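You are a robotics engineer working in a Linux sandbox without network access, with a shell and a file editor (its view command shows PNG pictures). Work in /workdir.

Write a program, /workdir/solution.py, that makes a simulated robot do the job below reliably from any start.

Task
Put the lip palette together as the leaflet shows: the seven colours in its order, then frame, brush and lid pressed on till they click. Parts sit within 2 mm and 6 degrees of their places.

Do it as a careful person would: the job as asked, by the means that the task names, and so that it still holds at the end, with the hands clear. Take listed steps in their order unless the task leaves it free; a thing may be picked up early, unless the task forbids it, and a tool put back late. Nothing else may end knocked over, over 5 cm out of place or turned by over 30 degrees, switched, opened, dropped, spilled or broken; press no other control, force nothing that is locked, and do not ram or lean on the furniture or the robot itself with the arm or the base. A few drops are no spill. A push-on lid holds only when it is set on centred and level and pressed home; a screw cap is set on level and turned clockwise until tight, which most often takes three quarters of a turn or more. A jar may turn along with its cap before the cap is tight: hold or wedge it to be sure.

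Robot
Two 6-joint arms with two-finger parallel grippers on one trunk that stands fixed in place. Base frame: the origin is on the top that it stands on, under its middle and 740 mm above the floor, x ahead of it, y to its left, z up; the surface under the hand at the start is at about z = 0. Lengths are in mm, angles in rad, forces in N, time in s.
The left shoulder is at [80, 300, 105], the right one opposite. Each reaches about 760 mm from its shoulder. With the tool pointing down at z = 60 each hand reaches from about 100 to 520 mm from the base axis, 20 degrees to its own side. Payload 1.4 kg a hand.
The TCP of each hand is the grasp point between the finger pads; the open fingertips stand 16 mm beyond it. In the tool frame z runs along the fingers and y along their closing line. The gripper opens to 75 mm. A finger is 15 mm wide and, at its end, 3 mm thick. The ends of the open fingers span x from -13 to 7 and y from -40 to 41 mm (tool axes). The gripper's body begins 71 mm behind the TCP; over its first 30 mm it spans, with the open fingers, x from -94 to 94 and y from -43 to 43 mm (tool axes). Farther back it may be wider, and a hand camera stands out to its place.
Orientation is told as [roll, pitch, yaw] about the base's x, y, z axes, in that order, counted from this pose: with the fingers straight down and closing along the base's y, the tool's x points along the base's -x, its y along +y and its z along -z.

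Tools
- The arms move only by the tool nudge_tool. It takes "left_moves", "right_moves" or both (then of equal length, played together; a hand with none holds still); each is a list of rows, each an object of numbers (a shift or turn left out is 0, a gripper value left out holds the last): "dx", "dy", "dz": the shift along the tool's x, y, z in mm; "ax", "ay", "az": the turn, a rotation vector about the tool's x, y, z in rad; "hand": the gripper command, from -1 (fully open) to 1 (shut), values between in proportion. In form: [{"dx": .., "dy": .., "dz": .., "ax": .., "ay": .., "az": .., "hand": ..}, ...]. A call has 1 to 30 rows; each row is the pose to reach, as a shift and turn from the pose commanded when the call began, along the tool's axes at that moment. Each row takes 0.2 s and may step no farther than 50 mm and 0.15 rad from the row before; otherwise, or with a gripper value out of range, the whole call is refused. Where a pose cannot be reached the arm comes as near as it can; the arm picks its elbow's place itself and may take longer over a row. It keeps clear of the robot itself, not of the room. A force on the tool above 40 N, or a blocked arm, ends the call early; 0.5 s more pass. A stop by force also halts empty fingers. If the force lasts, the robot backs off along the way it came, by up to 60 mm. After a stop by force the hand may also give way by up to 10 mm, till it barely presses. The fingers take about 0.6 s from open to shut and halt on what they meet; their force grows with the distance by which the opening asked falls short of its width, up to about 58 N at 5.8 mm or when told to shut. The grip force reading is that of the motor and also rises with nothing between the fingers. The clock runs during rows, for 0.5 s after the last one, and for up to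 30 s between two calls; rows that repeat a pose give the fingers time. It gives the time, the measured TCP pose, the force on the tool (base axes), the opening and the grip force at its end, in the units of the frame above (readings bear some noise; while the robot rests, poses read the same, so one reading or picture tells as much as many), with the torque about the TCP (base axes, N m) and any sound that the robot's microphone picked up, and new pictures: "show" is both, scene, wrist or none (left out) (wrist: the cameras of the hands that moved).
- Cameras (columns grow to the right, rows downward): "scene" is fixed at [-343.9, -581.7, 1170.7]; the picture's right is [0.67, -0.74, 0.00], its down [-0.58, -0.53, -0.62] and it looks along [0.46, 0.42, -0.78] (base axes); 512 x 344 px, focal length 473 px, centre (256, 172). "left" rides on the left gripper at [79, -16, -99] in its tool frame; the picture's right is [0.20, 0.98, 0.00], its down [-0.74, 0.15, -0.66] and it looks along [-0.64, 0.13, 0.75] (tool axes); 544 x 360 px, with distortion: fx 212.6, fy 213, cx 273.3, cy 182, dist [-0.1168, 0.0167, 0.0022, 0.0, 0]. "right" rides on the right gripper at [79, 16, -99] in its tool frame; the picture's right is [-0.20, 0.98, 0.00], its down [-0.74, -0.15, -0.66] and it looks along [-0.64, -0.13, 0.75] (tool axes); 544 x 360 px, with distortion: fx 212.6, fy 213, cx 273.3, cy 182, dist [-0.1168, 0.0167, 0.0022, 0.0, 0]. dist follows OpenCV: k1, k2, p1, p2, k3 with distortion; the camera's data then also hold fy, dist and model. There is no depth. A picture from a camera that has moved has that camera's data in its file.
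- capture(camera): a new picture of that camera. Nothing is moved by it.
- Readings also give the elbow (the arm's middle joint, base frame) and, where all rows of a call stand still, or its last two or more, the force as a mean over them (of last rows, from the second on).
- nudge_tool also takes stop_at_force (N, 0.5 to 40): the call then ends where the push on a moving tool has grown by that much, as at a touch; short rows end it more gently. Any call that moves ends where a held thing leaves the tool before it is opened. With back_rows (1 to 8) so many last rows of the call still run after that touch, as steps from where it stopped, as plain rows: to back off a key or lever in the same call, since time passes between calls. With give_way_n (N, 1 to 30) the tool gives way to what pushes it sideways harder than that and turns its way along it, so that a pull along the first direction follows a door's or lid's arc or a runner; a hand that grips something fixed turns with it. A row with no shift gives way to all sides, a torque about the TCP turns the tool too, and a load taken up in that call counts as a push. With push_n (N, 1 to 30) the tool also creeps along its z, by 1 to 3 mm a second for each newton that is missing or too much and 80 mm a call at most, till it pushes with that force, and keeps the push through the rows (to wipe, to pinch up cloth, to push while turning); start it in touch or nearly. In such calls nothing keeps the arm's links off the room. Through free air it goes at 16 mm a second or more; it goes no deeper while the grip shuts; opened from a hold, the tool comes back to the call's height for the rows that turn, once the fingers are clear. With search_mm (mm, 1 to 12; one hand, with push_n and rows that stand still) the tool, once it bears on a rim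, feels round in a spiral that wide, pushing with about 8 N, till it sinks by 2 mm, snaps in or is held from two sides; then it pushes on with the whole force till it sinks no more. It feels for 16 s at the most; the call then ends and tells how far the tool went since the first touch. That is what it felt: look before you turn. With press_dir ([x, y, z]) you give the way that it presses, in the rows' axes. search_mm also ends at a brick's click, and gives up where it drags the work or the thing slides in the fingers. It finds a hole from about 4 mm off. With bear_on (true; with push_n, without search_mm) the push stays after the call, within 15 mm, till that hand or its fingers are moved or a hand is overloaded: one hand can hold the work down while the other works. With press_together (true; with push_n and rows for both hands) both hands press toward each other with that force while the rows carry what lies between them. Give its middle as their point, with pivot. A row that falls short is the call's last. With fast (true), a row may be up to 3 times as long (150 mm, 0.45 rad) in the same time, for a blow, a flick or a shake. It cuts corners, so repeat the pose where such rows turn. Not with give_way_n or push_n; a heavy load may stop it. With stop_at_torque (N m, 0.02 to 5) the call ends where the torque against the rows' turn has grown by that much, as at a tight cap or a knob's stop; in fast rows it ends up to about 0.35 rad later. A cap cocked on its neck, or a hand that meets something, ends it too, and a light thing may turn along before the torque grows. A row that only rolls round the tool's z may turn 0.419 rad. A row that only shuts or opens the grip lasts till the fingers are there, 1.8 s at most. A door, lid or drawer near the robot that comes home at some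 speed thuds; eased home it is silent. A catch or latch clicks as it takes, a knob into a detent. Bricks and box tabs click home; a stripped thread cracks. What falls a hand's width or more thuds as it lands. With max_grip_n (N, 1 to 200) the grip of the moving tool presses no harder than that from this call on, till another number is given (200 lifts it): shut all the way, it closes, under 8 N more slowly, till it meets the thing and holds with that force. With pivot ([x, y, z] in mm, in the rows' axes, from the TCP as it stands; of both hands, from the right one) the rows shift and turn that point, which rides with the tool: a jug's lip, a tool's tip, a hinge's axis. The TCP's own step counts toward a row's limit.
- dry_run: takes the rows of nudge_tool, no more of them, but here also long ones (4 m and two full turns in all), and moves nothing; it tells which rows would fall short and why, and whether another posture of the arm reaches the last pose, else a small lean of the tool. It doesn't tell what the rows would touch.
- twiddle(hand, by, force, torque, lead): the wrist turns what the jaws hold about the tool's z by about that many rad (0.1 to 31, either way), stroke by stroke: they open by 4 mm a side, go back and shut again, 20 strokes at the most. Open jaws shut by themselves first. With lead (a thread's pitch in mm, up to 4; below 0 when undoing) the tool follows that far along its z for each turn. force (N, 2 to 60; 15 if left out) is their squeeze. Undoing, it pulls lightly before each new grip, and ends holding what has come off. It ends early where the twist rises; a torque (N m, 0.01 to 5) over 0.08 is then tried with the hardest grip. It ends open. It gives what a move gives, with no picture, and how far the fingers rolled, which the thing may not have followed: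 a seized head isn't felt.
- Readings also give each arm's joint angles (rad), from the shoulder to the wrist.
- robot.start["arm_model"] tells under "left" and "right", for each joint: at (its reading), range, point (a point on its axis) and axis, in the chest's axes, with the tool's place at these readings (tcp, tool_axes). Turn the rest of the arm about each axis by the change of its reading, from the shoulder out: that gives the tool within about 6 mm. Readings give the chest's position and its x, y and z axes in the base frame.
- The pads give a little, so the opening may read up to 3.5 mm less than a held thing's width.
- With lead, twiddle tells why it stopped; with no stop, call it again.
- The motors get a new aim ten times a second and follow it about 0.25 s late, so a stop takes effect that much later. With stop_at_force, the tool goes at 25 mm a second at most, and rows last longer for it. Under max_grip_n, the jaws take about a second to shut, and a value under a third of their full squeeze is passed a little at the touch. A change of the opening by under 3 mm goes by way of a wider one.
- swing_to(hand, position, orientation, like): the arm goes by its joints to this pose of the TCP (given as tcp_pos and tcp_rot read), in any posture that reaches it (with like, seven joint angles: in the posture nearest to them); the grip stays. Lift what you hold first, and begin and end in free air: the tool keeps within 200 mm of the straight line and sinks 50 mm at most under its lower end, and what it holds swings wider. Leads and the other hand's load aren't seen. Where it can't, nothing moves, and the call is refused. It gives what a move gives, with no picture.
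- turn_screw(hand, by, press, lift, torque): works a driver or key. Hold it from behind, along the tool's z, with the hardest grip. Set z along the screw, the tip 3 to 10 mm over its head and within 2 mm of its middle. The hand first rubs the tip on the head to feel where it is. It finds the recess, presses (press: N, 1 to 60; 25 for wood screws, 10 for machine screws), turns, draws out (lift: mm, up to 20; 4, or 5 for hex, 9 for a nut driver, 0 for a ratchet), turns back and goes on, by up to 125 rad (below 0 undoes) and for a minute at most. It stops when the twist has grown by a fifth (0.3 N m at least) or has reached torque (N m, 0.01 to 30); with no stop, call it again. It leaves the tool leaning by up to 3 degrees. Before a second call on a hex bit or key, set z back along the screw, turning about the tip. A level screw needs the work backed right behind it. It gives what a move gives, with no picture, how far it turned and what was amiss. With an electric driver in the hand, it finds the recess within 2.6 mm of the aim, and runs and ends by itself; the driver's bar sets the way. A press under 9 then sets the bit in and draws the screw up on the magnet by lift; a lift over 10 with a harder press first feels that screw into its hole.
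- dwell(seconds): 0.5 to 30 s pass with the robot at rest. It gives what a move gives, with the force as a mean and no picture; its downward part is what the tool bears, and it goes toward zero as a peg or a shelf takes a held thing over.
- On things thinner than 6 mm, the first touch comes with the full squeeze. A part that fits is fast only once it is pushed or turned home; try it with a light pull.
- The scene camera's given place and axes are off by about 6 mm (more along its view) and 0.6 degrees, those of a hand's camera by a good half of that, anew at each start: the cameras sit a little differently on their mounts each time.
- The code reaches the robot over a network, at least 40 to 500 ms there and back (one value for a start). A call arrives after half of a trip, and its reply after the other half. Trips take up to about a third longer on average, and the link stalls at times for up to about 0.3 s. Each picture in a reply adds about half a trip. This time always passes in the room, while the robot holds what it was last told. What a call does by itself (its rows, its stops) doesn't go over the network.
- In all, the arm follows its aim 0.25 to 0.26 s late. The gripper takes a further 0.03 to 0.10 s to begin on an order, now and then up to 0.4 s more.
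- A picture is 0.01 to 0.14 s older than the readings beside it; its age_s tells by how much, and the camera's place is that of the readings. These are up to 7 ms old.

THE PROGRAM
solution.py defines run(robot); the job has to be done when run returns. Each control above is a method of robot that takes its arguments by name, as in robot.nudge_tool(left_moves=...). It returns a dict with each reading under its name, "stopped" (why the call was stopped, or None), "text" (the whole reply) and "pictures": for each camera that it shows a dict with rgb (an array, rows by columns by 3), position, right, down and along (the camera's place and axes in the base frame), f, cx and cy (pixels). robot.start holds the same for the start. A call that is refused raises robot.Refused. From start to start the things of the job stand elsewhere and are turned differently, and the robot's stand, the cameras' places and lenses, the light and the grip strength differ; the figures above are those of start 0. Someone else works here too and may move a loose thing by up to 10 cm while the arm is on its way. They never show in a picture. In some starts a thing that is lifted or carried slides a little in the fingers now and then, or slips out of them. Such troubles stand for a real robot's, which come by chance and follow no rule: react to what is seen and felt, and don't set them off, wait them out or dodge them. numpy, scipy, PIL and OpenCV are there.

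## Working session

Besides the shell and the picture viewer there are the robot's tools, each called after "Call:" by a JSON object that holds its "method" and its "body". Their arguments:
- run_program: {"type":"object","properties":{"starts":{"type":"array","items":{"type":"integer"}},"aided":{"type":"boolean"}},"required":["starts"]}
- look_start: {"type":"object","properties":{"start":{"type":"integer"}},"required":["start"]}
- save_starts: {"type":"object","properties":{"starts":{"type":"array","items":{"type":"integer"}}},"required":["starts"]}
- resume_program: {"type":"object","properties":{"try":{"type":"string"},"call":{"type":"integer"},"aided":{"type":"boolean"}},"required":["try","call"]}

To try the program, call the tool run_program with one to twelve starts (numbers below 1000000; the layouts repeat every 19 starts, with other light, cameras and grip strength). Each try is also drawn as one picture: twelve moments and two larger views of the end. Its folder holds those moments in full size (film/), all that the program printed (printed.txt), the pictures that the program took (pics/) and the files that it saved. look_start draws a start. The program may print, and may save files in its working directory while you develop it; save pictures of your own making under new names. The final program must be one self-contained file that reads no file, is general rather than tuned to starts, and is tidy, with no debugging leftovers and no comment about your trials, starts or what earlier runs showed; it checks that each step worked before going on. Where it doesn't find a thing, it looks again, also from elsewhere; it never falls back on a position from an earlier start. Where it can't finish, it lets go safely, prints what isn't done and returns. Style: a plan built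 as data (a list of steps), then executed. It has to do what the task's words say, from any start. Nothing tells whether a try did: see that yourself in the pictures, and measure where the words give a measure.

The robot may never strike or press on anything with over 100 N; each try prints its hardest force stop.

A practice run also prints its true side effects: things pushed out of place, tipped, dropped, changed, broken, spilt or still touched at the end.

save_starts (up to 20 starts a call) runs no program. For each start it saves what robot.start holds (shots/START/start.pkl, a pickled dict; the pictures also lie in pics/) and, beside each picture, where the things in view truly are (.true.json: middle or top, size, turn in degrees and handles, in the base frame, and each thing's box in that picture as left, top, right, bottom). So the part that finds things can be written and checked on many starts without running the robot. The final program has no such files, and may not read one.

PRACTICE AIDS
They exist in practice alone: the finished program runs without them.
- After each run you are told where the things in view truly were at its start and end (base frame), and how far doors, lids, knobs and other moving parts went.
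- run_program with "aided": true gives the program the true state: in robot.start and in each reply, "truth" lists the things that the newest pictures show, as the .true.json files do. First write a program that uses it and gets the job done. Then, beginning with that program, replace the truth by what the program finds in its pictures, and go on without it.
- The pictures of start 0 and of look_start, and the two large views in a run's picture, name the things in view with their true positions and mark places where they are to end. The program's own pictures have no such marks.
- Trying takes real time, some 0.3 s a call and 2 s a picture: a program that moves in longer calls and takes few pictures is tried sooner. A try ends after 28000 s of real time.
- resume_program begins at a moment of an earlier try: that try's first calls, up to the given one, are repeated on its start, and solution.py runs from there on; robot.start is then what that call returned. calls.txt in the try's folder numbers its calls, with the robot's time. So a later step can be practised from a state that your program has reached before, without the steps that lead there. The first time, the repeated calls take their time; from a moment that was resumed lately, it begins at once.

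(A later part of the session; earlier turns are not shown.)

```bash
cd /workdir && cat src/00_head.py src/10_shapes.py src/20_view.py
```

```text
"""Puts the lip palette together: seven colour pans, then frame, brush and lid.

The arms' readings are off by millimetres and degrees, so everything is measured with the hand
cameras: edge models of the parts are fitted to the pictures, and one Kalman filter keeps the
parts' poses together with the errors of both arms. Lengths are in mm, angles in rad.
"""
import re
from collections import namedtuple
from contextlib import suppress
from functools import partial
from itertools import chain, islice, product, starmap

import cv2
import numpy as np
from scipy.ndimage import gaussian_filter1d
from scipy.spatial.transform import Rotation


# ---------------------------------------------------------------- geometry

TOOL_DOWN = np.diag([-1.0, 1.0, -1.0])


def turn(vector):
    return cv2.Rodrigues(np.asarray(vector, float))[0]


def turn_vector(matrix):
    return Rotation.from_matrix(matrix).as_rotvec()


def pose(rotation=None, position=(0, 0, 0)):
    result = np.eye(4)
    if rotation is not None:
        result[:3, :3] = rotation
    result[:3, 3] = position
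    return result


def flat(x=0.0, y=0.0, z=0.0, yaw=0.0):
    return pose(turn([0, 0, yaw]), (x, y, z))


def either_way(x, y, z):
    return np.array([flat(x, y, z, yaw) for yaw in (0, np.pi)])


def tool_pose(x, y, z, yaw=0.0, pitch=0.0):
    return flat(x, y, z, yaw) @ pose(turn([0, pitch, 0]) @ TOOL_DOWN)


def raised(frame, height):
    return flat(z=height) @ frame


def backed(tool, height):
    """The tool's pose drawn back along its fingers till it is that much higher."""
    return tool @ flat(z=height / tool[2, 2])


def inverse(frame):
    return pose(frame[:3, :3].T, -frame[:3, :3].T @ frame[:3, 3])


def apply(frame, points):
    return np.asarray(points, float) @ frame[:3, :3].T + frame[:3, 3]


def shifted(frame, step):
    """The frame after a small shift and turn (six numbers) along its own axes."""
    return frame @ pose(turn(step[3:]), step[:3])


def step_between(first, second):
    relative = inverse(first) @ second
    return np.r_[relative[:3, 3], turn_vector(relative[:3, :3])]


def adjoint(frame):
    """Carries small steps from the frame's own axes into those of its parent."""
    rotation, (x, y, z) = frame[:3, :3], frame[:3, 3]
    result = np.zeros((6, 6))
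    result[:3, :3] = result[3:, 3:] = rotation
    result[:3, 3:] = np.array([[0, -z, y], [z, 0, -x], [-y, x, 0]]) @ rotation
    return result


def yaw_of(frame):
    return np.arctan2(frame[1, 0], frame[0, 0])


def tilt_of(frame):
    return np.arccos(np.clip(frame[2, 2], -1, 1))


def wrap(angle, period=2 * np.pi):
    return (angle + period / 2) % period - period / 2


def unit(vectors):
    return vectors / np.maximum(np.linalg.norm(vectors, axis=-1, keepdims=True), 1e-9)


def grid(xs, ys, z=0.0):
    return np.stack(np.broadcast_arrays(*np.meshgrid(xs, ys), z), -1)


def box_distance(points, low, high):
    """Distance of points from a box; below zero inside it."""
    beyond = np.maximum(np.asarray(low) - points, points - np.asarray(high))
    return np.linalg.norm(np.maximum(beyond, 0), axis=-1) + np.minimum(beyond.max(-1), 0)
# ---------------------------------------------------------------- edge models

# What changes across an edge, going outward, in the channels (light, red, blue) of a View.
ANY, LIGHTER, DARKER, LESS_RED, LESS_PINK = (0, 0, 0), (1, 0, 0), (-1, 0, 0), (0, -1, 0), (0, -1, -1)
ALWAYS = (0, 0, 0)
WELL_PITCH, WELL_Y = 27.0, 6.0
TRAY_FLOOR = 5.0
PAGE = pose(turn([np.radians(63), 0, 0]))


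class Shape:
    """A thing as points on its edges, with boxes for its bulk. Its z is 0 at its foot.

    Its mistakes are the steps by which a match of its sketch may be off. To be taken as found,
    the least share of its edges has to show, and its reddish points have to look so.
    """

    def __init__(self, half, height, contrast=0.12, span=1.5, blur=0.01, noise=(0.25, 0.004),
                 scale_doubt=0.003):
        self.half, self.height = np.array(half, float), height
        self.contrast, self.span, self.blur = contrast, span, blur
        self.noise, self.scale_doubt = noise, scale_doubt
        self.solids, self.rows, self.outline_only, self.in_hand = [], [], False, self
        self.mistakes, self.yaw_doubt, self.reddish, self.least = [flat()], 0.04, None, 0.52
        self.bulk = [(np.r_[-self.half, 0], np.r_[self.half, height])]

    def line(self, start, end, outward, count, change, facing=ALWAYS, also=ALWAYS, radius=0):
        """Adds an edge. It is seen where the eye is on the plus side of facing and of also."""
        start, end = np.array(start, float), np.array(end, float)
        for share in (np.arange(count) + 0.7) / (count + 0.4):
            self.rows.append(np.r_[start + share * (end - start), unit(end - start), outward,
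                                   change, facing, also, radius])

    def rectangle(self, xs, ys, z, counts, change, side=0):
        """Adds a level rectangle; side 1 keeps the sides toward the eye, -1 those away from it."""
        for sign, x, y in zip((-1, 1), xs, ys):
            along_x, along_y = np.array([0, sign, 0]), np.array([sign, 0, 0])
            self.line((xs[0], y, z), (xs[1], y, z), along_x, counts[0], change, side * along_x)
            self.line((x, ys[0], z), (x, ys[1], z), along_y, counts[1], change, side * along_y)

    def outline(self, half, low, high, counts, change, corners=0):
        """Adds the outline of an upright block."""
        xs, ys = (-half[0], half[0]), (-half[1], half[1])
        self.rectangle(xs, ys, low, counts, change, 1)
        self.rectangle(xs, ys, high, counts, change, -1)
        for x, y, side in product((-1, 1), (-1, 1), (-1, 1)) if corners else ():
            corner = (x * half[0], y * half[1])
            self.line((*corner, low), (*corner, high), (x, y, 0), corners, change,
                      (side * x, 0, 0), (0, -side * y, 0))

    def end_sketch(self, z, degrees=(0, 180)):
        """Takes the edges so far, flat at that height, as the sketch that is sought at these yaws."""
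        rows = np.array([row for row in self.rows if row[12:15] @ row[6:9] >= 0 and not row[15:18].any()])
        self.sketch, self.sketch_height, self.yaws = rows[:, [0, 1, 6, 7]], z, np.radians(np.arange(*degrees, 4))

    def block(self, half, low, high, middle=(0, 0)):
        self.solids.append((np.r_[np.subtract(middle, half), low], np.r_[np.add(middle, half), high]))

    def covers(self, frame):
        """Whether the origin of a frame, given in the shape's axes, lies over its foot."""
        low, high = self.bulk[0]
        return box_distance(frame[:2, 3], low[:2], high[:2]) < 2

    def finish(self):
        rows = np.array(self.rows)
        self.points, self.along, self.outward, self.change, self.facing, self.also = (
            rows[:, i:i + 3] for i in range(0, 18, 3))
        self.radius = rows[:, 18]
        return self


def well_x(index):
    return (index - 3) * WELL_PITCH


def case_shape(filled=()):
    """The open case, with pans in these wells."""
    shape = Shape((102, 29), 19 if filled else 9)
    shape.outline((102, 29), 2, 4.1, (20, 6), LIGHTER)
    shape.end_sketch(5)
    shape.rectangle((-97.8, 97.8), (-25, 25), 9, (20, 6), DARKER)
    shape.rectangle((-92, 92), (-22, -14), 9, (24, 3), LESS_RED)
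    for well, x in enumerate(map(well_x, range(7))):
        if well in filled:
            shape.rectangle((x - 8.6, x + 8.6), (WELL_Y - 12.6, WELL_Y + 12.6), 19, (3, 6), ANY, -1)
            shape.block((11.5, 15.5), 9, 14.5, (x, WELL_Y))
            shape.block((8.4, 12.4), 14, 18.4, (x, WELL_Y))
        else:
            shape.rectangle((x - 12.7, x + 12.7), (-10.85, 22.35), 9.5, (3, 4), LIGHTER, 1)
            shape.rectangle((x - 12.7, x + 12.7), (-10.85, 22.35), 8.5, (3, 4), LIGHTER, -1)
    shape.block((97.5, 24.8), 0, 8)
    shape.bulk = [((-102, -29, 0), (102, 29, 4)), *shape.solids]
    shape.mistakes.append(flat(yaw=np.pi))
    shape.least = 0.41
    return shape.finish()


def pan_shape(held=False):
    """A pan shows its rim only from close by; a held one needs it, as its outline meets other pans."""
    shape = Shape((11, 15), 14, noise=(0.35, 0.03), scale_doubt=0.15)
    shape.outline((10.7, 14.75), 1.7, 9.5, (7, 9), ANY, 3)
    shape.end_sketch(13)
    shape.rectangle((-8.6, 8.6), (-12.6, 12.6), 14, (7, 9), ANY, -1)
    shape.block((10.5, 14.55), 2.5, 9)
    shape.block((8.4, 12.4), 9, 13.4)
    if held:
        shape.rectangle((-7.5, 7.5), (-11.5, 11.5), 14.2, (5, 9), ANY)
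    else:
        shape.outline_only, shape.in_hand = True, pan_shape(True)
    shape.mistakes, shape.yaw_doubt = [flat(yaw=third * np.pi / 3) for third in range(3)], 0.3
    return shape.finish()


def frame_shape():
    shape = Shape((102, 29), 20, noise=(0.3, 0.008))
    shape.outline((102, 29), 0, 9.2, (20, 6), ANY)
    shape.end_sketch(6)
    shape.rectangle((-102, 102), (-29, 29), 9.2, (10, 3), ANY, 1)
    shape.rectangle((-98.7, 98.7), (-26.5, 26.5), 13.2, (12, 4), ANY)
    for x in map(well_x, range(7)):
        shape.rectangle((x - 10.3, x + 10.3), (-8.8, 20.9), 13.2, (3, 4), ANY, 1)
        shape.rectangle((x - 10.4, x + 10.4), (-8, 21.5), 9.2, (3, 4), ANY, -1)
    shape.block((98.6, 26.4), 0.1, 8.7)
    shape.reddish = grid(well_x(np.arange(6) + 0.5), np.linspace(-8, 22, 6), 13.2)
    shape.mistakes.append(flat(yaw=np.pi))
    return shape.finish()


def framed_case_shape():
    shape = Shape((102, 29), 28)
    shape.outline((102, 29), 5, 14.2, (20, 6), ANY)
    shape.end_sketch(10)
    shape.rectangle((-98.7, 98.7), (-26.5, 26.5), 18.2, (8, 4), ANY, 1)
    for x in map(well_x, range(7)):
        shape.rectangle((x - 10.3, x + 10.3), (-8.8, 20.9), 18.2, (4, 5), LIGHTER)
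    shape.block((98.6, 26.4), 0, 17.5)
    clips = [((x - 4, -24, 0), (x + 4, -11, 25)) for x in (-35, 35)]
    shape.bulk = [((-102, -29, 0), (102, 29, 14)), *shape.solids, *clips]
    shape.mistakes.append(flat(yaw=np.pi))
    shape.least = 0.43
    return shape.finish()


def lid_shape():
    shape = Shape((102, 29), 17, contrast=0.02, span=4, blur=1, noise=(0.5, 0.01))
    shape.outline((102.1, 29.15), 0.4, 16.5, (24, 20), LESS_PINK, 2)
    shape.end_sketch(8)
    shape.least = 0.56
    return shape.finish()


def brush_shape():
    shape = Shape((75, 4), 4, noise=(0.3, 0.004), scale_doubt=0.01)
    for side in (-1, 1):
        shape.line((-42, 0, 0), (42, 0, 0), (0, side, 0), 14, LIGHTER, radius=side * 3.7)
        shape.line((side * 50.5, -0.5, 0), (side * 50.5, 0.5, 0), (side, 0, 0), 3, LIGHTER)
    shape.end_sketch(0)
    for side in (-1, 1):
        for end in (-1, 1):
            shape.line((end * 54, 0, 0), (end * 71, 0, 0), (0, side, 0), 5, ANY, radius=side * 2.6)
        shape.line((side * 74.7, -0.5, 0), (side * 74.7, 0.5, 0), (side, 0, 0), 3, ANY)
    shape.bulk = [((-75, -4, -4), (75, 4, 4))]
    shape.reddish, shape.least = grid(np.r_[-69:-52:3, 54:71:3], [0]), 0.62
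    return shape.finish()


def tray_shape():
    shape = Shape((120, 120), 9, contrast=0.07, span=3, noise=(0.8, 0.004))
    shape.outline((120.6, 120.6), 4, 8, (16, 16), LESS_RED)
    shape.end_sketch(6, (0, 90))
    shape.bulk = [((-120, -120, 0), (120, 120, 1))]
    for low, high in ((-121, -116), (116, 121)):
        shape.bulk += [((low, -121, 0), (high, 121, 8)), ((-121, low, 0), (121, high, 8))]
    return shape.finish()


def leaflet_shape():
    shape = Shape((210, 0), 265, contrast=0.04, span=3, noise=(1.0, 0.01), scale_doubt=0.01)
    shape.line((-205, 0, 2), (205, 0, 2), (0, -1, 0), 40, LESS_RED)
    shape.end_sketch(2, (-130, -50))
    for side in (-1, 1):
        shape.line(*apply(PAGE, [(210 * side, 2, 0), (210 * side, 110, 0)]), (side, 0, 0), 12, LESS_RED)
    shape.mistakes = [flat(x) for x in range(-160, 161, 40)]
    shape.bulk = [((-218, 0.55 * z - 8, 0), (218, 200, z + 15)) for z in range(0, 270, 15)]
    return shape.finish()


# Corners of the finger on the camera's side and of the other: tool x, out from the pad, tool z.
FINGER_CORNERS = np.array([
    [[6.2, 2.8, 15.4], [6.2, 7.6, -12.1], [6.1, 25.3, -54.1], [6.1, 25.3, -60.0],
     [1.4, -0.4, 21.4], [-56.8, 2.4, -44.1]],
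    [[6.8, 2.0, 14.9], [6.9, 6.7, -12.5], [6.5, 22.5, -49.2], [4.6, 24.5, -65.8],
     [1.8, -1.2, 19.8], [-50.6, 2.0, -35.0]]])


def finger_corners(camera_side, width):
    return [np.c_[corners[:, 0], side * (corners[:, 1] + width / 2), corners[:, 2]]
            for corners, side in zip(FINGER_CORNERS, (camera_side, -camera_side))]


def finger_shape(camera_side, width):
    shape = Shape((0, 0), 0, noise=(0.15, 0.002))
    for corners, side in zip(finger_corners(camera_side, width), (camera_side, -camera_side)):
        tip, knee, shoulder, top, inner_tip, root = corners
        for start, end, count in ((tip, knee, 7), (knee, shoulder, 12), (shoulder, top, 2)):
            shape.line(start, end, (0, side, 0), count, LIGHTER)
        start, end = (inner_tip + share * (root - inner_tip) for share in (0.1, 0.8))
        shape.line(start, end, (0, -side, 0), 12, LIGHTER)
    return shape.finish()


COLOURS = {"purple": (79, 38, 83), "red": (137, 30, 31), "pink": (168, 89, 108), "gold": (135, 97, 31),
           "orange": (164, 81, 42), "brown": (72, 41, 29), "beige": (149, 112, 85)}
TRAYS = ("first tray", "second tray")
SHAPES = {"case": case_shape(), "frame": frame_shape(), "lid": lid_shape(), "brush": brush_shape(),
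          "leaflet": leaflet_shape(), **dict.fromkeys(TRAYS, tray_shape()), **dict.fromkeys(COLOURS, pan_shape())}
FRAMED_CASE = framed_case_shape()
# ---------------------------------------------------------------- pictures

TABLE_GREEN = (106, 112, 94)
Edges = namedtuple("Edges", "slopes offsets strengths")
Fit = namedtuple("Fit", "pose step covariance quality count merit")


def sample(image, pixels):
    grid = pixels.reshape(-1, pixels.shape[-2], 2).astype(np.float32)
    values = cv2.remap(image, grid, None, cv2.INTER_LINEAR, borderMode=cv2.BORDER_REPLICATE)
    return values.reshape(pixels.shape[:-1] + image.shape[2:])


def behind(points, eye, low, high, start=0):
    """Which points the box hides from the eye; with a start below 0, also those in front of it."""
    rays = eye - points + 1e-9
    first, second = (low - points) / rays, (high - points) / rays
    leaves = np.minimum(np.maximum(first, second).min(-1), 1)
    return leaves > np.maximum(np.minimum(first, second).max(-1), start) + 1e-3


def table_colour(rgb):
    """The colour of the green table: that of the least red among the lit parts of the picture."""
    small = cv2.resize(rgb, None, fx=0.25, fy=0.25, interpolation=cv2.INTER_AREA).reshape(-1, 3) + 1
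    small = small[small.mean(1) > 0.6 * np.median(small.mean(1))]
    redness = small[:, 0] / small[:, 1]
    return np.median(small[redness <= np.percentile(redness, 15)], 0)


def edge_width(light):
    """How wide a picture's edges are, in pixels, told by how little more blur flattens them."""
    soft = cv2.GaussianBlur(light, (0, 0), 1.5)
    slopes = [np.hypot(*np.gradient(image)) for image in (light, soft)]
    steep, flattened = (cv2.dilate(slope, np.ones((3, 3))) for slope in slopes)
    crests = slopes[1] > np.maximum(0.9 * flattened, 0.15 * soft + 0.001)
    return 1.5 / np.sqrt(max(np.median(steep[crests] / flattened[crests]) ** 2 - 1, 1)) if crests.any() else 0


def sharpened(rgb):
    """Takes out what blur a lens has beyond that of a good one (Richardson and Lucy's method)."""
    sharp = light = (rgb / 255 + 0.02) ** 2.2
    blur = partial(cv2.GaussianBlur, ksize=(0, 0), sigmaX=np.sqrt(max(edge_width(light.mean(-1)) ** 2 - 0.46, 0.01)))
    for _ in range(15):
        sharp = sharp * blur(light / blur(sharp))
    return (sharp ** (1 / 2.2) - 0.02).clip(0, 1) * 255


def tints(rgb):
    """Colours as light, red and blue."""
    red, green, blue = np.moveaxis(np.log(rgb + 12), -1, 0)
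    return np.stack([np.sqrt(rgb.mean(-1)) / 4, 3 * (red - green), 1.5 * (blue - green)], -1)


class View:
    """One picture of a hand camera, with the arm's readings at that moment."""

    def __init__(self, picture, arm, joints, width):
        self.arm, self.joints, self.width = arm, joints, width
        self.focal = np.array([picture["f"], picture.get("fy", picture["f"])])
        self.centre = np.array([picture["cx"], picture["cy"]])
        self.distortion = np.array(picture.get("dist", np.zeros(5)))
        rgb = sharpened(np.asarray(picture["rgb"], np.float32))
        self.size = np.array(rgb.shape[1::-1])
        self.rgb = (rgb * (TABLE_GREEN / table_colour(rgb))).astype(np.float32)
        self.channels = tints(cv2.GaussianBlur(self.rgb, (0, 0), 0.6))
        self.channels[..., 0] = tints(self.rgb)[..., 0]
        self.hidden = np.zeros(rgb.shape[:2], np.float32)
        self.seen, self.missed = set(), set()

    def project(self, points):
        depth = np.maximum(points[..., 2], 1e-3)
        x, y = np.clip(points[..., 0] / depth, -9, 9), np.clip(points[..., 1] / depth, -9, 9)
        k1, k2, p1, p2, k3 = self.distortion
        square = x * x + y * y
        gain = 1 + square * (k1 + square * (k2 + square * k3))
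        return self.centre + self.focal * np.stack(
            [x * gain + 2 * p1 * x * y + p2 * (square + 2 * x * x),
             y * gain + p1 * (square + 2 * y * y) + 2 * p2 * x * y], -1)

    def shows(self, pixels):
        inside = ((pixels > 3) & (pixels < self.size - 4)).all(-1)
        return inside & (sample(self.hidden, np.clip(pixels, 0, 4000)) < 0.1)

    def colours(self, frame, points):
        """The tints at a frame's points, the frame given in the camera's axes, and which of them show."""
        points = apply(frame, points)
        pixels = self.project(points)
        return sample(self.channels, pixels), self.shows(pixels) & (points[..., 2] > 20)

    def hide_gripper(self, tool):
        """Masks fingers and body, given the tool's pose in the camera's axes."""
        side, half = self.arm.camera_side, self.width / 2
        solids = [list(product((-60, 8), (-half - 26, half + 26), (-72, -95))),
                  list(product((-60, 8), (-side * (half + 24), side * (45 - half)), (-64, -95)))]
        for tip, knee, shoulder, top, _, root in finger_corners(side, self.width):
            heel = tip - (7, 2.5 * np.sign(tip[1]), -0.5)
            solids += [[tip, knee, root, heel], [knee, shoulder, top, root, top - (0, 0, 25), root - (0, 0, 25)]]
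        for corners in solids:
            outline = np.concatenate([np.linspace(*ends, 6) for ends in product(apply(tool, corners), repeat=2)])
            cv2.fillConvexPoly(self.hidden, cv2.convexHull(self.project(outline).round().astype(np.int32)), 1.0)
        self.hidden[int(self.size[1] * 0.84):, 90:-90] = 1
        self.hidden = cv2.dilate(self.hidden, np.ones((5, 5)))

    def edge_points(self, shape, frame, blockers=()):
        """The shape's edge points in its own axes, their pixels, and which of them can be seen."""
        eye = inverse(frame)[:3, 3]
        rays = eye - shape.points
        points = shape.points + shape.radius[:, None] * unit(np.cross(rays, shape.along))
        pixels = self.project(apply(frame, points))
        seen = ((rays * shape.facing).sum(1) >= 0) & ((rays * shape.also).sum(1) >= 0)
        seen &= self.shows(pixels)
        for low, high in shape.solids:
            seen &= ~behind(points, eye, low, high, -1 if shape.outline_only else 0)
        for place, low, high in blockers:
            back = inverse(place)
            seen &= ~behind(apply(back @ frame, points), back[:3, 3], low, high)
        return points, pixels, seen

    def edges(self, shape, frame, reach, blockers):
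        """Seeks edges across each of the shape's edge points, up to reach pixels away."""
        points, pixels, seen = self.edge_points(shape, frame, blockers)
        if seen.sum() < 8:
            return None
        points, pixels, change = points[seen], pixels[seen], shape.change[seen]
        rates = np.stack([(self.project(apply(frame, points + 0.05 * axis)) - pixels) / 0.05
                          for axis in np.eye(3)], -1)
        along = unit(np.einsum("nij,nj->ni", rates, shape.along[seen]))
        across = along[:, ::-1] * (-1, 1)
        outward = np.where(shape.radius[seen, None] != 0, points - shape.points[seen], shape.outward[seen])
        across *= np.sign(np.einsum("ni,nij,nj->n", across, rates, outward))[:, None]
        slopes = np.einsum("ni,nij->nj", across, rates)
        steps = np.arange(-reach - 1, reach + 1.01, 0.5)
        line = pixels[:, None] + across[:, None] * steps[:, None]
        spread = np.arange(-shape.span, shape.span + 0.1)
        profile = sum(sample(self.channels, line + along[:, None] * k) for k in spread) / len(spread)
        rise = gaussian_filter1d(profile[:, 2:] - profile[:, :-2], 2 * shape.blur, axis=1)
        response = np.where(change.any(1)[:, None], (rise * change[:, None]).sum(2),
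                            np.linalg.norm(rise, axis=2))
        before, here, after = response[:, :-2], response[:, 1:-1], response[:, 2:]
        offsets = steps[2:-2] + 0.25 * (before - after) / np.minimum(before + after - 2 * here, -1e-6)
        peaks = np.where((here >= before) & (here > after) & self.shows(line[:, 2:-2]), here, 0).clip(0)
        best = np.argsort(-peaks, 1)[:, :int(2 + reach / 3)]
        peaks, offsets = (np.take_along_axis(values, best, 1) for values in (peaks, offsets))
        strengths = peaks ** 2 / (peaks ** 2 + shape.contrast ** 2 + (0.25 * peaks[:, :1]) ** 2)
        return Edges(np.c_[slopes, np.cross(points, slopes)], np.where(peaks > 0, offsets, 0), strengths)

    def locate(self, shape, guess, covariance, blockers=(), starts=40):
        """Fits the shape near a guess of its pose in the camera's axes. Gives a Fit or None."""
        first = self.edges(shape, guess, 2, blockers)
        if first is None:
            return None
        prior = np.linalg.inv(covariance)
        spread = np.sqrt(np.einsum("ni,ij,nj->n", first.slopes, covariance, first.slopes))
        spread = np.percentile(spread, 80)
        found = self.edges(shape, guess, int(np.clip(2.5 * spread + 2, 3, 26)), blockers)
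        random = np.random.default_rng(0).standard_normal((starts * 12, 6))
        steps = np.r_[np.zeros((1, 6)), 1.2 * random @ np.linalg.cholesky(covariance).T]
        blur = np.clip(spread / 3, 1, 3)
        steps = steps[np.argsort(-settle(found, steps, prior, 0, blur)[1])[:starts]]
        for width in np.geomspace(blur, 0.7, 6):
            steps, merits = settle(found, steps, prior, 0, width, True)
        chosen = []
        for step in steps[np.argsort(-merits)]:
            if len(chosen) < 3 and all(np.std(found.slopes @ (step - other)) > 1 for other in chosen):
                chosen.append(step)
        fits = [self.polish(shape, guess, step, prior, blockers) for step in chosen]
        return max(filter(None, fits), key=lambda fit: fit.merit, default=None)

    def polish(self, shape, guess, step, prior, blockers):
        frame = shifted(guess, step)
        for reach, widths in ((5, (1.6, 1.2, 1.0)), (3, (0.9, 0.7, 0.6)), (2, (0.6, 0.5))):
            found = self.edges(shape, frame, reach, blockers)
            if found is None:
                return None
            mean, steps = step_between(frame, guess), np.zeros((1, 6))
            for width in widths:
                steps, _ = settle(found, steps, prior, mean, width, True)
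            frame = shifted(frame, steps[0])
        misses = found.offsets - (found.slopes @ steps[0])[:, None]
        likely = found.strengths * np.exp(-misses ** 2 / (2 * 0.7 ** 2))
        weights = likely / (likely.sum(1, keepdims=True) + 0.15)
        information = found.slopes.T @ (found.slopes * weights.sum(1)[:, None])
        covariance = np.linalg.inv(information + np.diag([1e-4] * 3 + [1.0] * 3))
        rest = covariance @ found.slopes.T @ (weights * misses).sum(1)
        middle = np.array([0, 0, shape.height / 2])
        ray = inverse(frame)[:3, 3] - middle
        nod = 2 * np.cross(unit(ray), (0, 0, 1))
        resizing = shape.scale_doubt * np.array([np.r_[ray, 0, 0, 0], np.r_[np.cross(middle, nod), nod]])
        covariance = covariance + np.diag(np.repeat(shape.noise, 3) ** 2) + resizing.T @ resizing
        away = step_between(guess, frame)
        hits = likely.max(1)
        return Fit(frame, rest, covariance, hits.mean(), len(hits),
                   (hits - 0.3).sum() - 0.25 * min(away @ prior @ away, 40))


def settle(edges, steps, prior, mean, width, improve=False):
    """Rates pose steps by the edges near them; if asked, first draws each toward those edges."""
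    misses = edges.offsets - (steps @ edges.slopes.T)[..., None]
    likely = edges.strengths * np.exp(-misses ** 2 / (2 * width ** 2))
    away = steps - mean
    merits = likely.max(2).sum(1) - 0.25 * np.einsum("hi,ij,hj->h", away, prior, away)
    if improve:
        weights = likely / (likely.sum(2, keepdims=True) + 0.15) / max(width, 1) ** 2
        normal = (edges.slopes.T * weights.sum(2)[:, None]) @ edges.slopes + prior
        pull = (weights * misses).sum(2) @ edges.slopes - away @ prior
        steps = steps + np.linalg.solve(normal, pull[..., None])[..., 0]
    return steps, merits
```

```bash
cd /workdir && cat src/25_search.py src/30_arm.py src/40_world.py
```

```text
# ---------------------------------------------------------------- searching a picture

Lead = namedtuple("Lead", "score view frame")
CELL = 3.3
# Glare adds white light to a colour; the more of it a reading needs, the less likely that reading is.
GLARES, GLARE_COSTS = np.array([0, 0.06, 0.15, 0.3, 0.6, 1.2, 2.5]), np.array([0, 0.5, 1, 2, 3, 5, 7])
GLARE = np.array([120, 115, 108])


def colour_costs(tint, colours=COLOURS):
    """How badly tints match each of the pans' colours."""
    costs = {}
    for colour in colours:
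        expected = tints((np.array(COLOURS[colour]) ** 2.2 + GLARES[:, None] * GLARE ** 2.2) ** (1 / 2.2))
        spread = (0.22, 0.11, 0.04) + np.abs(expected) @ np.array([[0, 0, 0], [0, 0.07, 0.02], [0, 0, 0.06]])
        misses = (tint[..., None, :] - expected) / spread
        costs[colour] = ((misses ** 2).sum(-1) + GLARE_COSTS).min(-1)
    return costs


def from_above(view, camera, height):
    """The picture as a map of the level at that height: its points, their tints, and which show."""
    middle = camera[:2, 3] + 90 * unit(camera[:2, 2])
    points = grid(*(np.arange(-280, 280, CELL) + centre for centre in middle), height)
    image, shown = view.colours(inverse(camera), points)
    shown &= np.linalg.norm(points[..., :2] - camera[:2, 3], axis=-1) < 2.2 * camera[2, 3]
    return points, cv2.GaussianBlur(image, (0, 0), 1.0), shown


def moved(padded, margin, offset):
    x, y = np.rint(offset).astype(int) + margin
    return padded[y:padded.shape[0] - 2 * margin + y, x:padded.shape[1] - 2 * margin + x]


def sketch_scores(image, shown, shape):
    """For each place on the map, how well the shape's sketch matches there, and at which yaw."""
    slopes, change = 2.6 * np.array(np.gradient(image, axis=(1, 0))), shape.change[0]
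    slopes = (slopes @ change)[None] if change.any() else np.moveaxis(slopes, -1, 0)
    slopes, shown = np.ascontiguousarray(slopes, np.float32), cv2.erode(shown.astype(np.float32), np.ones((5, 5)))
    margin = int(np.linalg.norm(shape.half) / CELL) + 4
    totals = np.zeros((len(shape.yaws),) + shown.shape, np.float32)
    for total, yaw in zip(totals, shape.yaws):
        rotation = turn([0, 0, yaw])[:2, :2].astype(np.float32)
        parts = [slopes[:, 0] * x + slopes[:, 1] * y for x, y in rotation.T]
        sizes = [np.sqrt((part ** 2).sum(0)) for part in parts]
        for axis, sign in product((0, 1), (-1, 1)):
            rise = (sign * parts[axis][0] if change.any() else sizes[axis]) - 0.7 * sizes[1 - axis]
            rise = np.maximum(rise, 0) ** 2
            hits = cv2.dilate(rise / (rise + (2 * shape.contrast) ** 2), np.ones((3, 3)))
            side = shape.sketch[shape.sketch[:, 2 + axis] == sign, :2]
            hits = (hits - 0.3) * shown * (0.2, 0.3)[axis] / max(len(side), 1)
            hits = cv2.copyMakeBorder(hits, *[margin] * 4, cv2.BORDER_CONSTANT)
            for point in side:
                total += moved(hits, margin, rotation @ point / CELL)
    return totals.max(0), shape.yaws[totals.argmax(0)]


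def spot_scores(image, shown, colour):
    """For each place on the map, how much it looks like a spot of a pan's size in that colour."""
    padded = cv2.copyMakeBorder(image, *[10] * 4, cv2.BORDER_REPLICATE)
    costs = np.full(shown.shape, 50.0, np.float32)
    hopeful = shown & (np.linalg.norm(image - tints(np.array(TABLE_GREEN)), axis=2) > 0.4)
    costs[hopeful] = colour_costs(image[hopeful], [colour])[colour].clip(0, 50)
    ring = [np.abs(image - moved(padded, 10, 9 * turn([0, 0, angle])[:2, 0])) @ (0.4, 1, 1.5)
            for angle in np.arange(12) * np.pi / 6]
    standing_out = np.minimum(np.sort(ring, 0)[3] / 0.5, 1)
    return cv2.GaussianBlur(standing_out * (1 - costs / 50), (0, 0), 1.5), np.zeros(shown.shape)


def leads(view, camera, thing, height, allowed):
    """The level poses at which a picture most likely shows the thing, each with its score."""
    points, image, shown = from_above(view, camera, height + thing.shape.sketch_height)
    scores, yaws = (spot_scores(image, shown, thing.name) if thing.name in COLOURS
                    else sketch_scores(image, shown, thing.shape))
    summits = (scores >= cv2.dilate(scores, np.ones((7, 7)))) & (scores > 0.08)
    frames = [flat(*point[:2], height, yaw) for point, yaw in zip(points[summits], yaws[summits])]
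    best = [i for i in np.argsort(-scores[summits]) if allowed(frames[i])][:3]
    return [Lead(scores[summits][i] * 0.7 ** rank, view, frames[i]) for rank, i in enumerate(best)]


def read_order(view, page):
    """The colours from left to right in the page's drawing from above, or None if not legible."""
    points = grid(np.arange(80, 216), np.arange(40, 101))
    image, shown = view.colours(page, points)
    light, sides = np.log(image[..., 0] + 0.1), []
    for size, outward, distance in (((3, 21), (1, 0), 45.7), ((81, 3), (0, 1), 13.2)):
        strips = cv2.copyMakeBorder(cv2.blur(light, size), *[50] * 4, cv2.BORDER_REPLICATE)
        for way in (np.array(outward), -np.array(outward)):
            sides.append(moved(strips, 50, way * (distance + 2)) - moved(strips, 50, way * (distance - 2)))
    inked = np.min(sides, 0) * cv2.erode(shown.astype(np.uint8), np.ones((33, 99)), borderValue=0)
    row, column = np.unravel_index(inked.argmax(), inked.shape)
    if inked[row, column] < 0.06:
        return None
    columns = np.rint(column + 12.07 * np.arange(-3, 4)).astype(int)
    printed = np.array([image[row:row + 6, x - 1:x + 2].mean((0, 1)) for x in columns])
    printed, real = ((colours - colours.mean(0)) / colours.std(0)
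                     for colours in (printed, tints(np.array(list(COLOURS.values())))))
    costs = ((printed[:, None] - real) ** 2).sum(2)
    order = costs.argmin(1)
    legible = len(set(order)) == len(COLOURS) and costs.min(1).max() < 0.5
    return [list(COLOURS)[index] for index in order] if legible else None
# ---------------------------------------------------------------- arms

JOINTS = [0, 1, 3, 4, 5, 6]


def read_pose(reading, name):
    rotation = Rotation.from_euler("xyz", reading[name + "_tcp_rot"]).as_matrix() @ TOOL_DOWN
    return pose(rotation, reading[name + "_tcp_pos"])


class Chain:
    """The kinematics of one arm as its motors tell them."""

    def __init__(self, start, name):
        model = start["arm_model"][name]
        chest = pose(np.array(start["chest axes"]).T, start["chest position"])
        self.name, self.side = name, 1 if name == "left" else -1
        self.axes = unit(np.array(model["axis"])[JOINTS] @ chest[:3, :3].T)
        self.points = apply(chest, np.array(model["point"])[JOINTS])
        self.at, self.limits = np.array(model["at"])[JOINTS], np.array(model["range"])[JOINTS]
        axes = Rotation.from_matrix(np.array(model["tool_axes"]).T).as_matrix()
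        self.tool = chest @ pose(axes, model["tcp"])
        picture = start["pictures"][name]
        axes = Rotation.from_matrix(np.array([picture[k] for k in ("right", "down", "along")]).T)
        self.mount = inverse(read_pose(start, name)) @ pose(axes.as_matrix(), picture["position"])
        self.camera_side = int(np.sign(self.mount[1, 3]))
        wrist = self.points[5] + self.axes[5] * (self.axes[5] @ (self.points[4] - self.points[5]))
        self.wrist = apply(inverse(self.tool), wrist)
        links = np.diff(np.r_[self.points[1:4], [wrist]], axis=0)
        radial = np.cross(self.axes[1], (0, 0, 1))
        self.links = links[:, 2] + 1j * (links @ radial)
        self.links *= np.exp(-1j * np.cumsum(self.at[1:4]))
        self.shoulder = self.points[1, 2] + 1j * ((self.points[1] - self.points[0]) @ radial)
        self.zero = np.zeros(6)
        self.zero = self.at - self.solve(self.tool)
        self.limits[2, 0] = self.zero[2] - np.angle(self.links[1] / self.links[0]) + 0.1

    def forward(self, joints):
        """The tool's pose, and the base-frame step that a turn of each joint gives it."""
        frame, twists = np.eye(4), []
        for axis, point, angle in zip(self.axes, self.points, joints - self.at):
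            now = frame[:3, :3] @ axis
            twists.append(np.r_[np.cross(apply(frame, point), now), now])
            rotation = turn(axis * angle)
            frame = frame @ pose(rotation, point - rotation @ point)
        return frame @ self.tool, np.array(twists).T

    def solve(self, frames):
        """Joint angles (elbow up) for one tool pose or many; NaN where the arm is too short."""
        x_axis, z_axis = frames[..., :3, 0], frames[..., :3, 2]
        wrist = frames[..., :3, :3] @ self.wrist + frames[..., :3, 3]
        away = wrist[..., :2] - self.points[0, :2]
        bearing = np.arctan2(away[..., 1], away[..., 0])
        normal = np.stack([-np.sin(bearing), np.cos(bearing), 0 * bearing], -1)
        swivel = unit(np.cross(z_axis, normal))
        pitch = np.pi + np.arctan2(-swivel[..., 2], (swivel[..., :2] * unit(away)).sum(-1))
        span = (wrist[..., 2] + 1j * np.linalg.norm(away, axis=-1) - self.shoulder
                - self.links[2] * np.exp(1j * pitch))
        upper, fore = np.abs(self.links[:2])
        cosine = (np.abs(span) ** 2 - upper ** 2 - fore ** 2) / (2 * upper * fore)
        bend = np.arccos(np.where(np.abs(cosine) < 1, cosine, np.nan))
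        shoulder = np.angle(span) - np.angle(upper + fore * np.exp(1j * bend)) - np.angle(self.links[0])
        elbow = bend - np.angle(self.links[1] / self.links[0])
        roll = np.arctan2((np.cross(swivel, -x_axis) * z_axis).sum(-1), -(swivel * x_axis).sum(-1))
        tilt = np.arccos(np.clip(-self.side * (z_axis * normal).sum(-1), -1, 1))
        return self.zero + np.stack([-self.side * bearing, shoulder, elbow, pitch - shoulder - elbow,
                                     tilt, -self.side * roll], -1)

    def slack(self, joints):
        """How far the joints are from the nearest end of their ranges; -1 where out of reach."""
        room = np.minimum(joints - self.limits[:, 0], self.limits[:, 1] - joints)
        return np.nan_to_num(room.min(-1), nan=-1.0)

    def read(self, reading):
        told = np.array(reading[self.name + "_joint angles"])[JOINTS]
        solved = self.solve(read_pose(reading, self.name))
        return (told + solved) / 2 if np.abs(told - solved).max() < 0.01 else told


class Arm(Chain):
    """One arm with the joint angles that it was told to take and what it last read."""

    def __init__(self, start, name):
        super().__init__(start, name)
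        self.aim, self.opening, self.astray, self.parked = self.read(start), 75.0, True, False
        self.note(start)

    def note(self, reading):
        self.joints, self.width = self.read(reading), reading[self.name + "_width"]
        self.force = np.array(reading[self.name + "_wrist_force"])

    def rows(self, path):
        told = self.forward(self.aim)[0]
        return [dict(zip(("dx", "dy", "dz", "ax", "ay", "az"),
                         step_between(told, self.forward(joints)[0]).tolist()),
                     hand=1 - self.opening / 37.5) for joints in path]
# ---------------------------------------------------------------- what is known of the world

# An arm's errors: base shift and tilt, joint offsets, joint gains, passing joint play, camera mount.
BASE, OFFSETS, GAINS, PLAY, MOUNT = (slice(i, i + 6) for i in range(0, 30, 6))
PLAY_SPREAD = np.array([0.004, 0.004, 0.004, 0.005, 0.005, 0.006])
ARM_SPREAD = np.r_[[15] * 3, [0.02] * 3, [0.045] * 6, [0.025] * 6, PLAY_SPREAD, 2, 2, 4.5, [0.004] * 3]


class Thing:
    """A part and its pose: on the table, or in a hand (its parent is then the arm)."""

    def __init__(self, name, index):
        self.name, self.shape, self.slots = name, SHAPES[name], slice(index, index + 6)
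        self.pose = self.parent = None
        self.failed_grips = []


class World:
    """Kalman filter over the errors of both arms and the poses of all things."""

    def __init__(self, arms):
        self.slots = {arm: slice(30 * i, 30 * i + 30) for i, arm in enumerate(arms)}
        self.errors = {arm: np.zeros(30) for arm in arms}
        self.joints = {arm: arm.at for arm in arms}
        self.things = {name: Thing(name, 30 * len(arms) + 6 * i) for i, name in enumerate(SHAPES)}
        spread = np.r_[np.tile(ARM_SPREAD, len(arms)), np.zeros(6 * len(SHAPES))]
        self.covariance, self.size = np.diag(spread ** 2), len(spread)
        for arm in arms:
            tool, rates = self.tool(arm, arm.at)
            self.update((adjoint(inverse(tool)) @ rates)[:3], np.zeros(3), np.eye(3) * 5.0 ** 2)

    def known(self):
        return [thing for thing in self.things.values() if thing.pose is not None]

    def tool(self, arm, joints):
        """The tool's true pose, and the base-frame step that each of the filter's numbers gives it."""
        errors, away = self.errors[arm], joints - arm.at
        frame, twists = arm.forward(joints + errors[OFFSETS] + errors[GAINS] * away + errors[PLAY])
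        foot = pose(None, arm.points[0])
        base = shifted(foot, errors[BASE]) @ inverse(foot)
        twists = adjoint(base) @ twists
        rates = np.zeros((6, self.size))
        rates[:, self.slots[arm]] = np.c_[adjoint(base @ foot), twists, twists * away, twists,
                                          np.zeros((6, 6))]
        return base @ frame, rates

    def joints_for(self, arm, frames):
        """The joint readings at which the tool truly has that pose, or each of these poses."""
        errors, foot = self.errors[arm], pose(None, arm.points[0])
        joints = arm.solve(foot @ inverse(shifted(foot, errors[BASE])) @ frames)
        return arm.at + (joints - arm.at - errors[OFFSETS] - errors[PLAY]) / (1 + errors[GAINS])

    def camera(self, arm, joints):
        tool, rates = self.tool(arm, joints)
        camera = tool @ shifted(arm.mount, self.errors[arm][MOUNT])
        rates[:, self.slots[arm]][:, MOUNT] = adjoint(camera)
        return camera, rates

    def holder(self, arm):
        return self.tool(arm, self.joints[arm]) if arm else (np.eye(4), np.zeros((6, self.size)))

    def place(self, thing):
        frame, rates = self.holder(thing.parent)
        rates[:, thing.slots] = adjoint(frame @ thing.pose)
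        return frame @ thing.pose, rates

    def where(self, thing):
        return self.place(thing)[0]

    def doubt(self, thing):
        """How unsure a thing's place is, sideways."""
        return np.sqrt(np.diag(self.covariance)[thing.slots][:2].max())

    def update(self, rates, misses, noise):
        spread = self.covariance @ rates.T
        gain = np.linalg.solve(rates @ spread + noise, spread.T).T
        change = gain @ misses
        self.covariance = self.covariance - gain @ spread.T
        self.covariance = (self.covariance + self.covariance.T) / 2
        for arm, slots in self.slots.items():
            self.errors[arm] = self.errors[arm] + change[slots]
        for thing in self.known():
            thing.pose = shifted(thing.pose, change[thing.slots])

    def moved(self, arm, joints):
        """Lets the joints' play fade with the way that the arm has gone."""
        kept = np.exp(-np.linalg.norm(joints - self.joints[arm]) / 0.8)
        slots = np.arange(self.size)[self.slots[arm]][PLAY]
        self.covariance[slots] *= kept
        self.covariance[:, slots] *= kept
        self.covariance[slots, slots] += (1 - kept ** 2) * PLAY_SPREAD ** 2
        self.errors[arm][PLAY] *= kept
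        self.joints[arm] = joints

    def put(self, thing, frame, spread, parent=None, rates=None):
        """Sets a thing's base-frame pose anew; rates tell how that pose hangs on other numbers."""
        holder, holder_rates = self.holder(parent)
        rows = np.zeros((6, self.size)) if rates is None else adjoint(inverse(frame)) @ (rates - holder_rates)
        cross = rows @ self.covariance
        self.covariance[thing.slots], self.covariance[:, thing.slots] = cross, cross.T
        self.covariance[thing.slots, thing.slots] = cross @ rows.T + np.diag(np.square(spread))
        thing.pose, thing.parent = inverse(holder) @ frame, parent

    def hand_over(self, thing, parent, spread):
        frame, rates = self.place(thing)
        self.put(thing, frame, spread, parent, rates)

    def gripped(self, thing, arm):
        """Takes in that the fingers have shut on the thing and set it square."""
        self.hand_over(thing, arm, [0.2] * 3 + [0.003] * 3)
        axis = max(np.r_[thing.pose[:3, :2].T, -thing.pose[:3, :2].T], key=lambda axis: axis[1])
        self.loosen(thing, (0.3 + 15 * abs(axis[0]), 5, 0.3, 0.2, 0.015, 0.3 + abs(axis[0])), thing.pose)
        rates = adjoint(thing.pose) @ np.eye(self.size)[thing.slots]
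        rates[:3] += np.cross(rates[3:].T, thing.pose[:3, 3]).T
        self.update(rates[[1, 3, 5]], np.array([-thing.pose[1, 3], -axis[2], np.arcsin(axis[0])]),
                    np.diag([0.4, 0.02, 0.02 + 0.1 * abs(axis[0])]) ** 2)

    def loosen(self, thing, spread, frame=np.eye(4)):
        """Makes a pose less sure, along the thing's own axes or those in which it stands as that frame."""
        back = adjoint(pose(frame[:3, :3].T))
        self.covariance[thing.slots, thing.slots] += back @ np.diag(np.square(spread)) @ back.T

    def rest(self, thing, height, spread):
        """Takes in that the thing lies level, with its foot at about that height."""
        frame, rates = self.place(thing)
        rates = adjoint(inverse(pose(None, frame[:3, 3]))) @ rates
        self.update(rates[2:5], np.array([height - frame[2, 3], frame[1, 2], -frame[0, 2]]),
                    np.diag([spread, 0.002, 0.002]) ** 2)

    def expect(self, view, place):
        """A place as the view's camera would have it: pose, rates in its own axes, covariance."""
        (camera, camera_rates), (frame, rates) = self.camera(view.arm, view.joints), place
        rates = adjoint(inverse(frame)) @ (rates - camera_rates)
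        return inverse(camera) @ frame, rates, rates @ self.covariance @ rates.T

    def take_in(self, view, place, fit):
        guess, rates, _ = self.expect(view, place)
        self.update(rates, step_between(guess, fit.pose) + fit.step, fit.covariance)

    def blockers(self, view, thing):
        """Boxes that may hide a thing, each with its pose in the camera's axes."""
        back = inverse(self.camera(view.arm, view.joints)[0])
        return [(back @ self.where(other), low - (2.5, 2.5, 0), high + 2.5)
                for other in self.known() if other is not thing for low, high in other.shape.solids]
```

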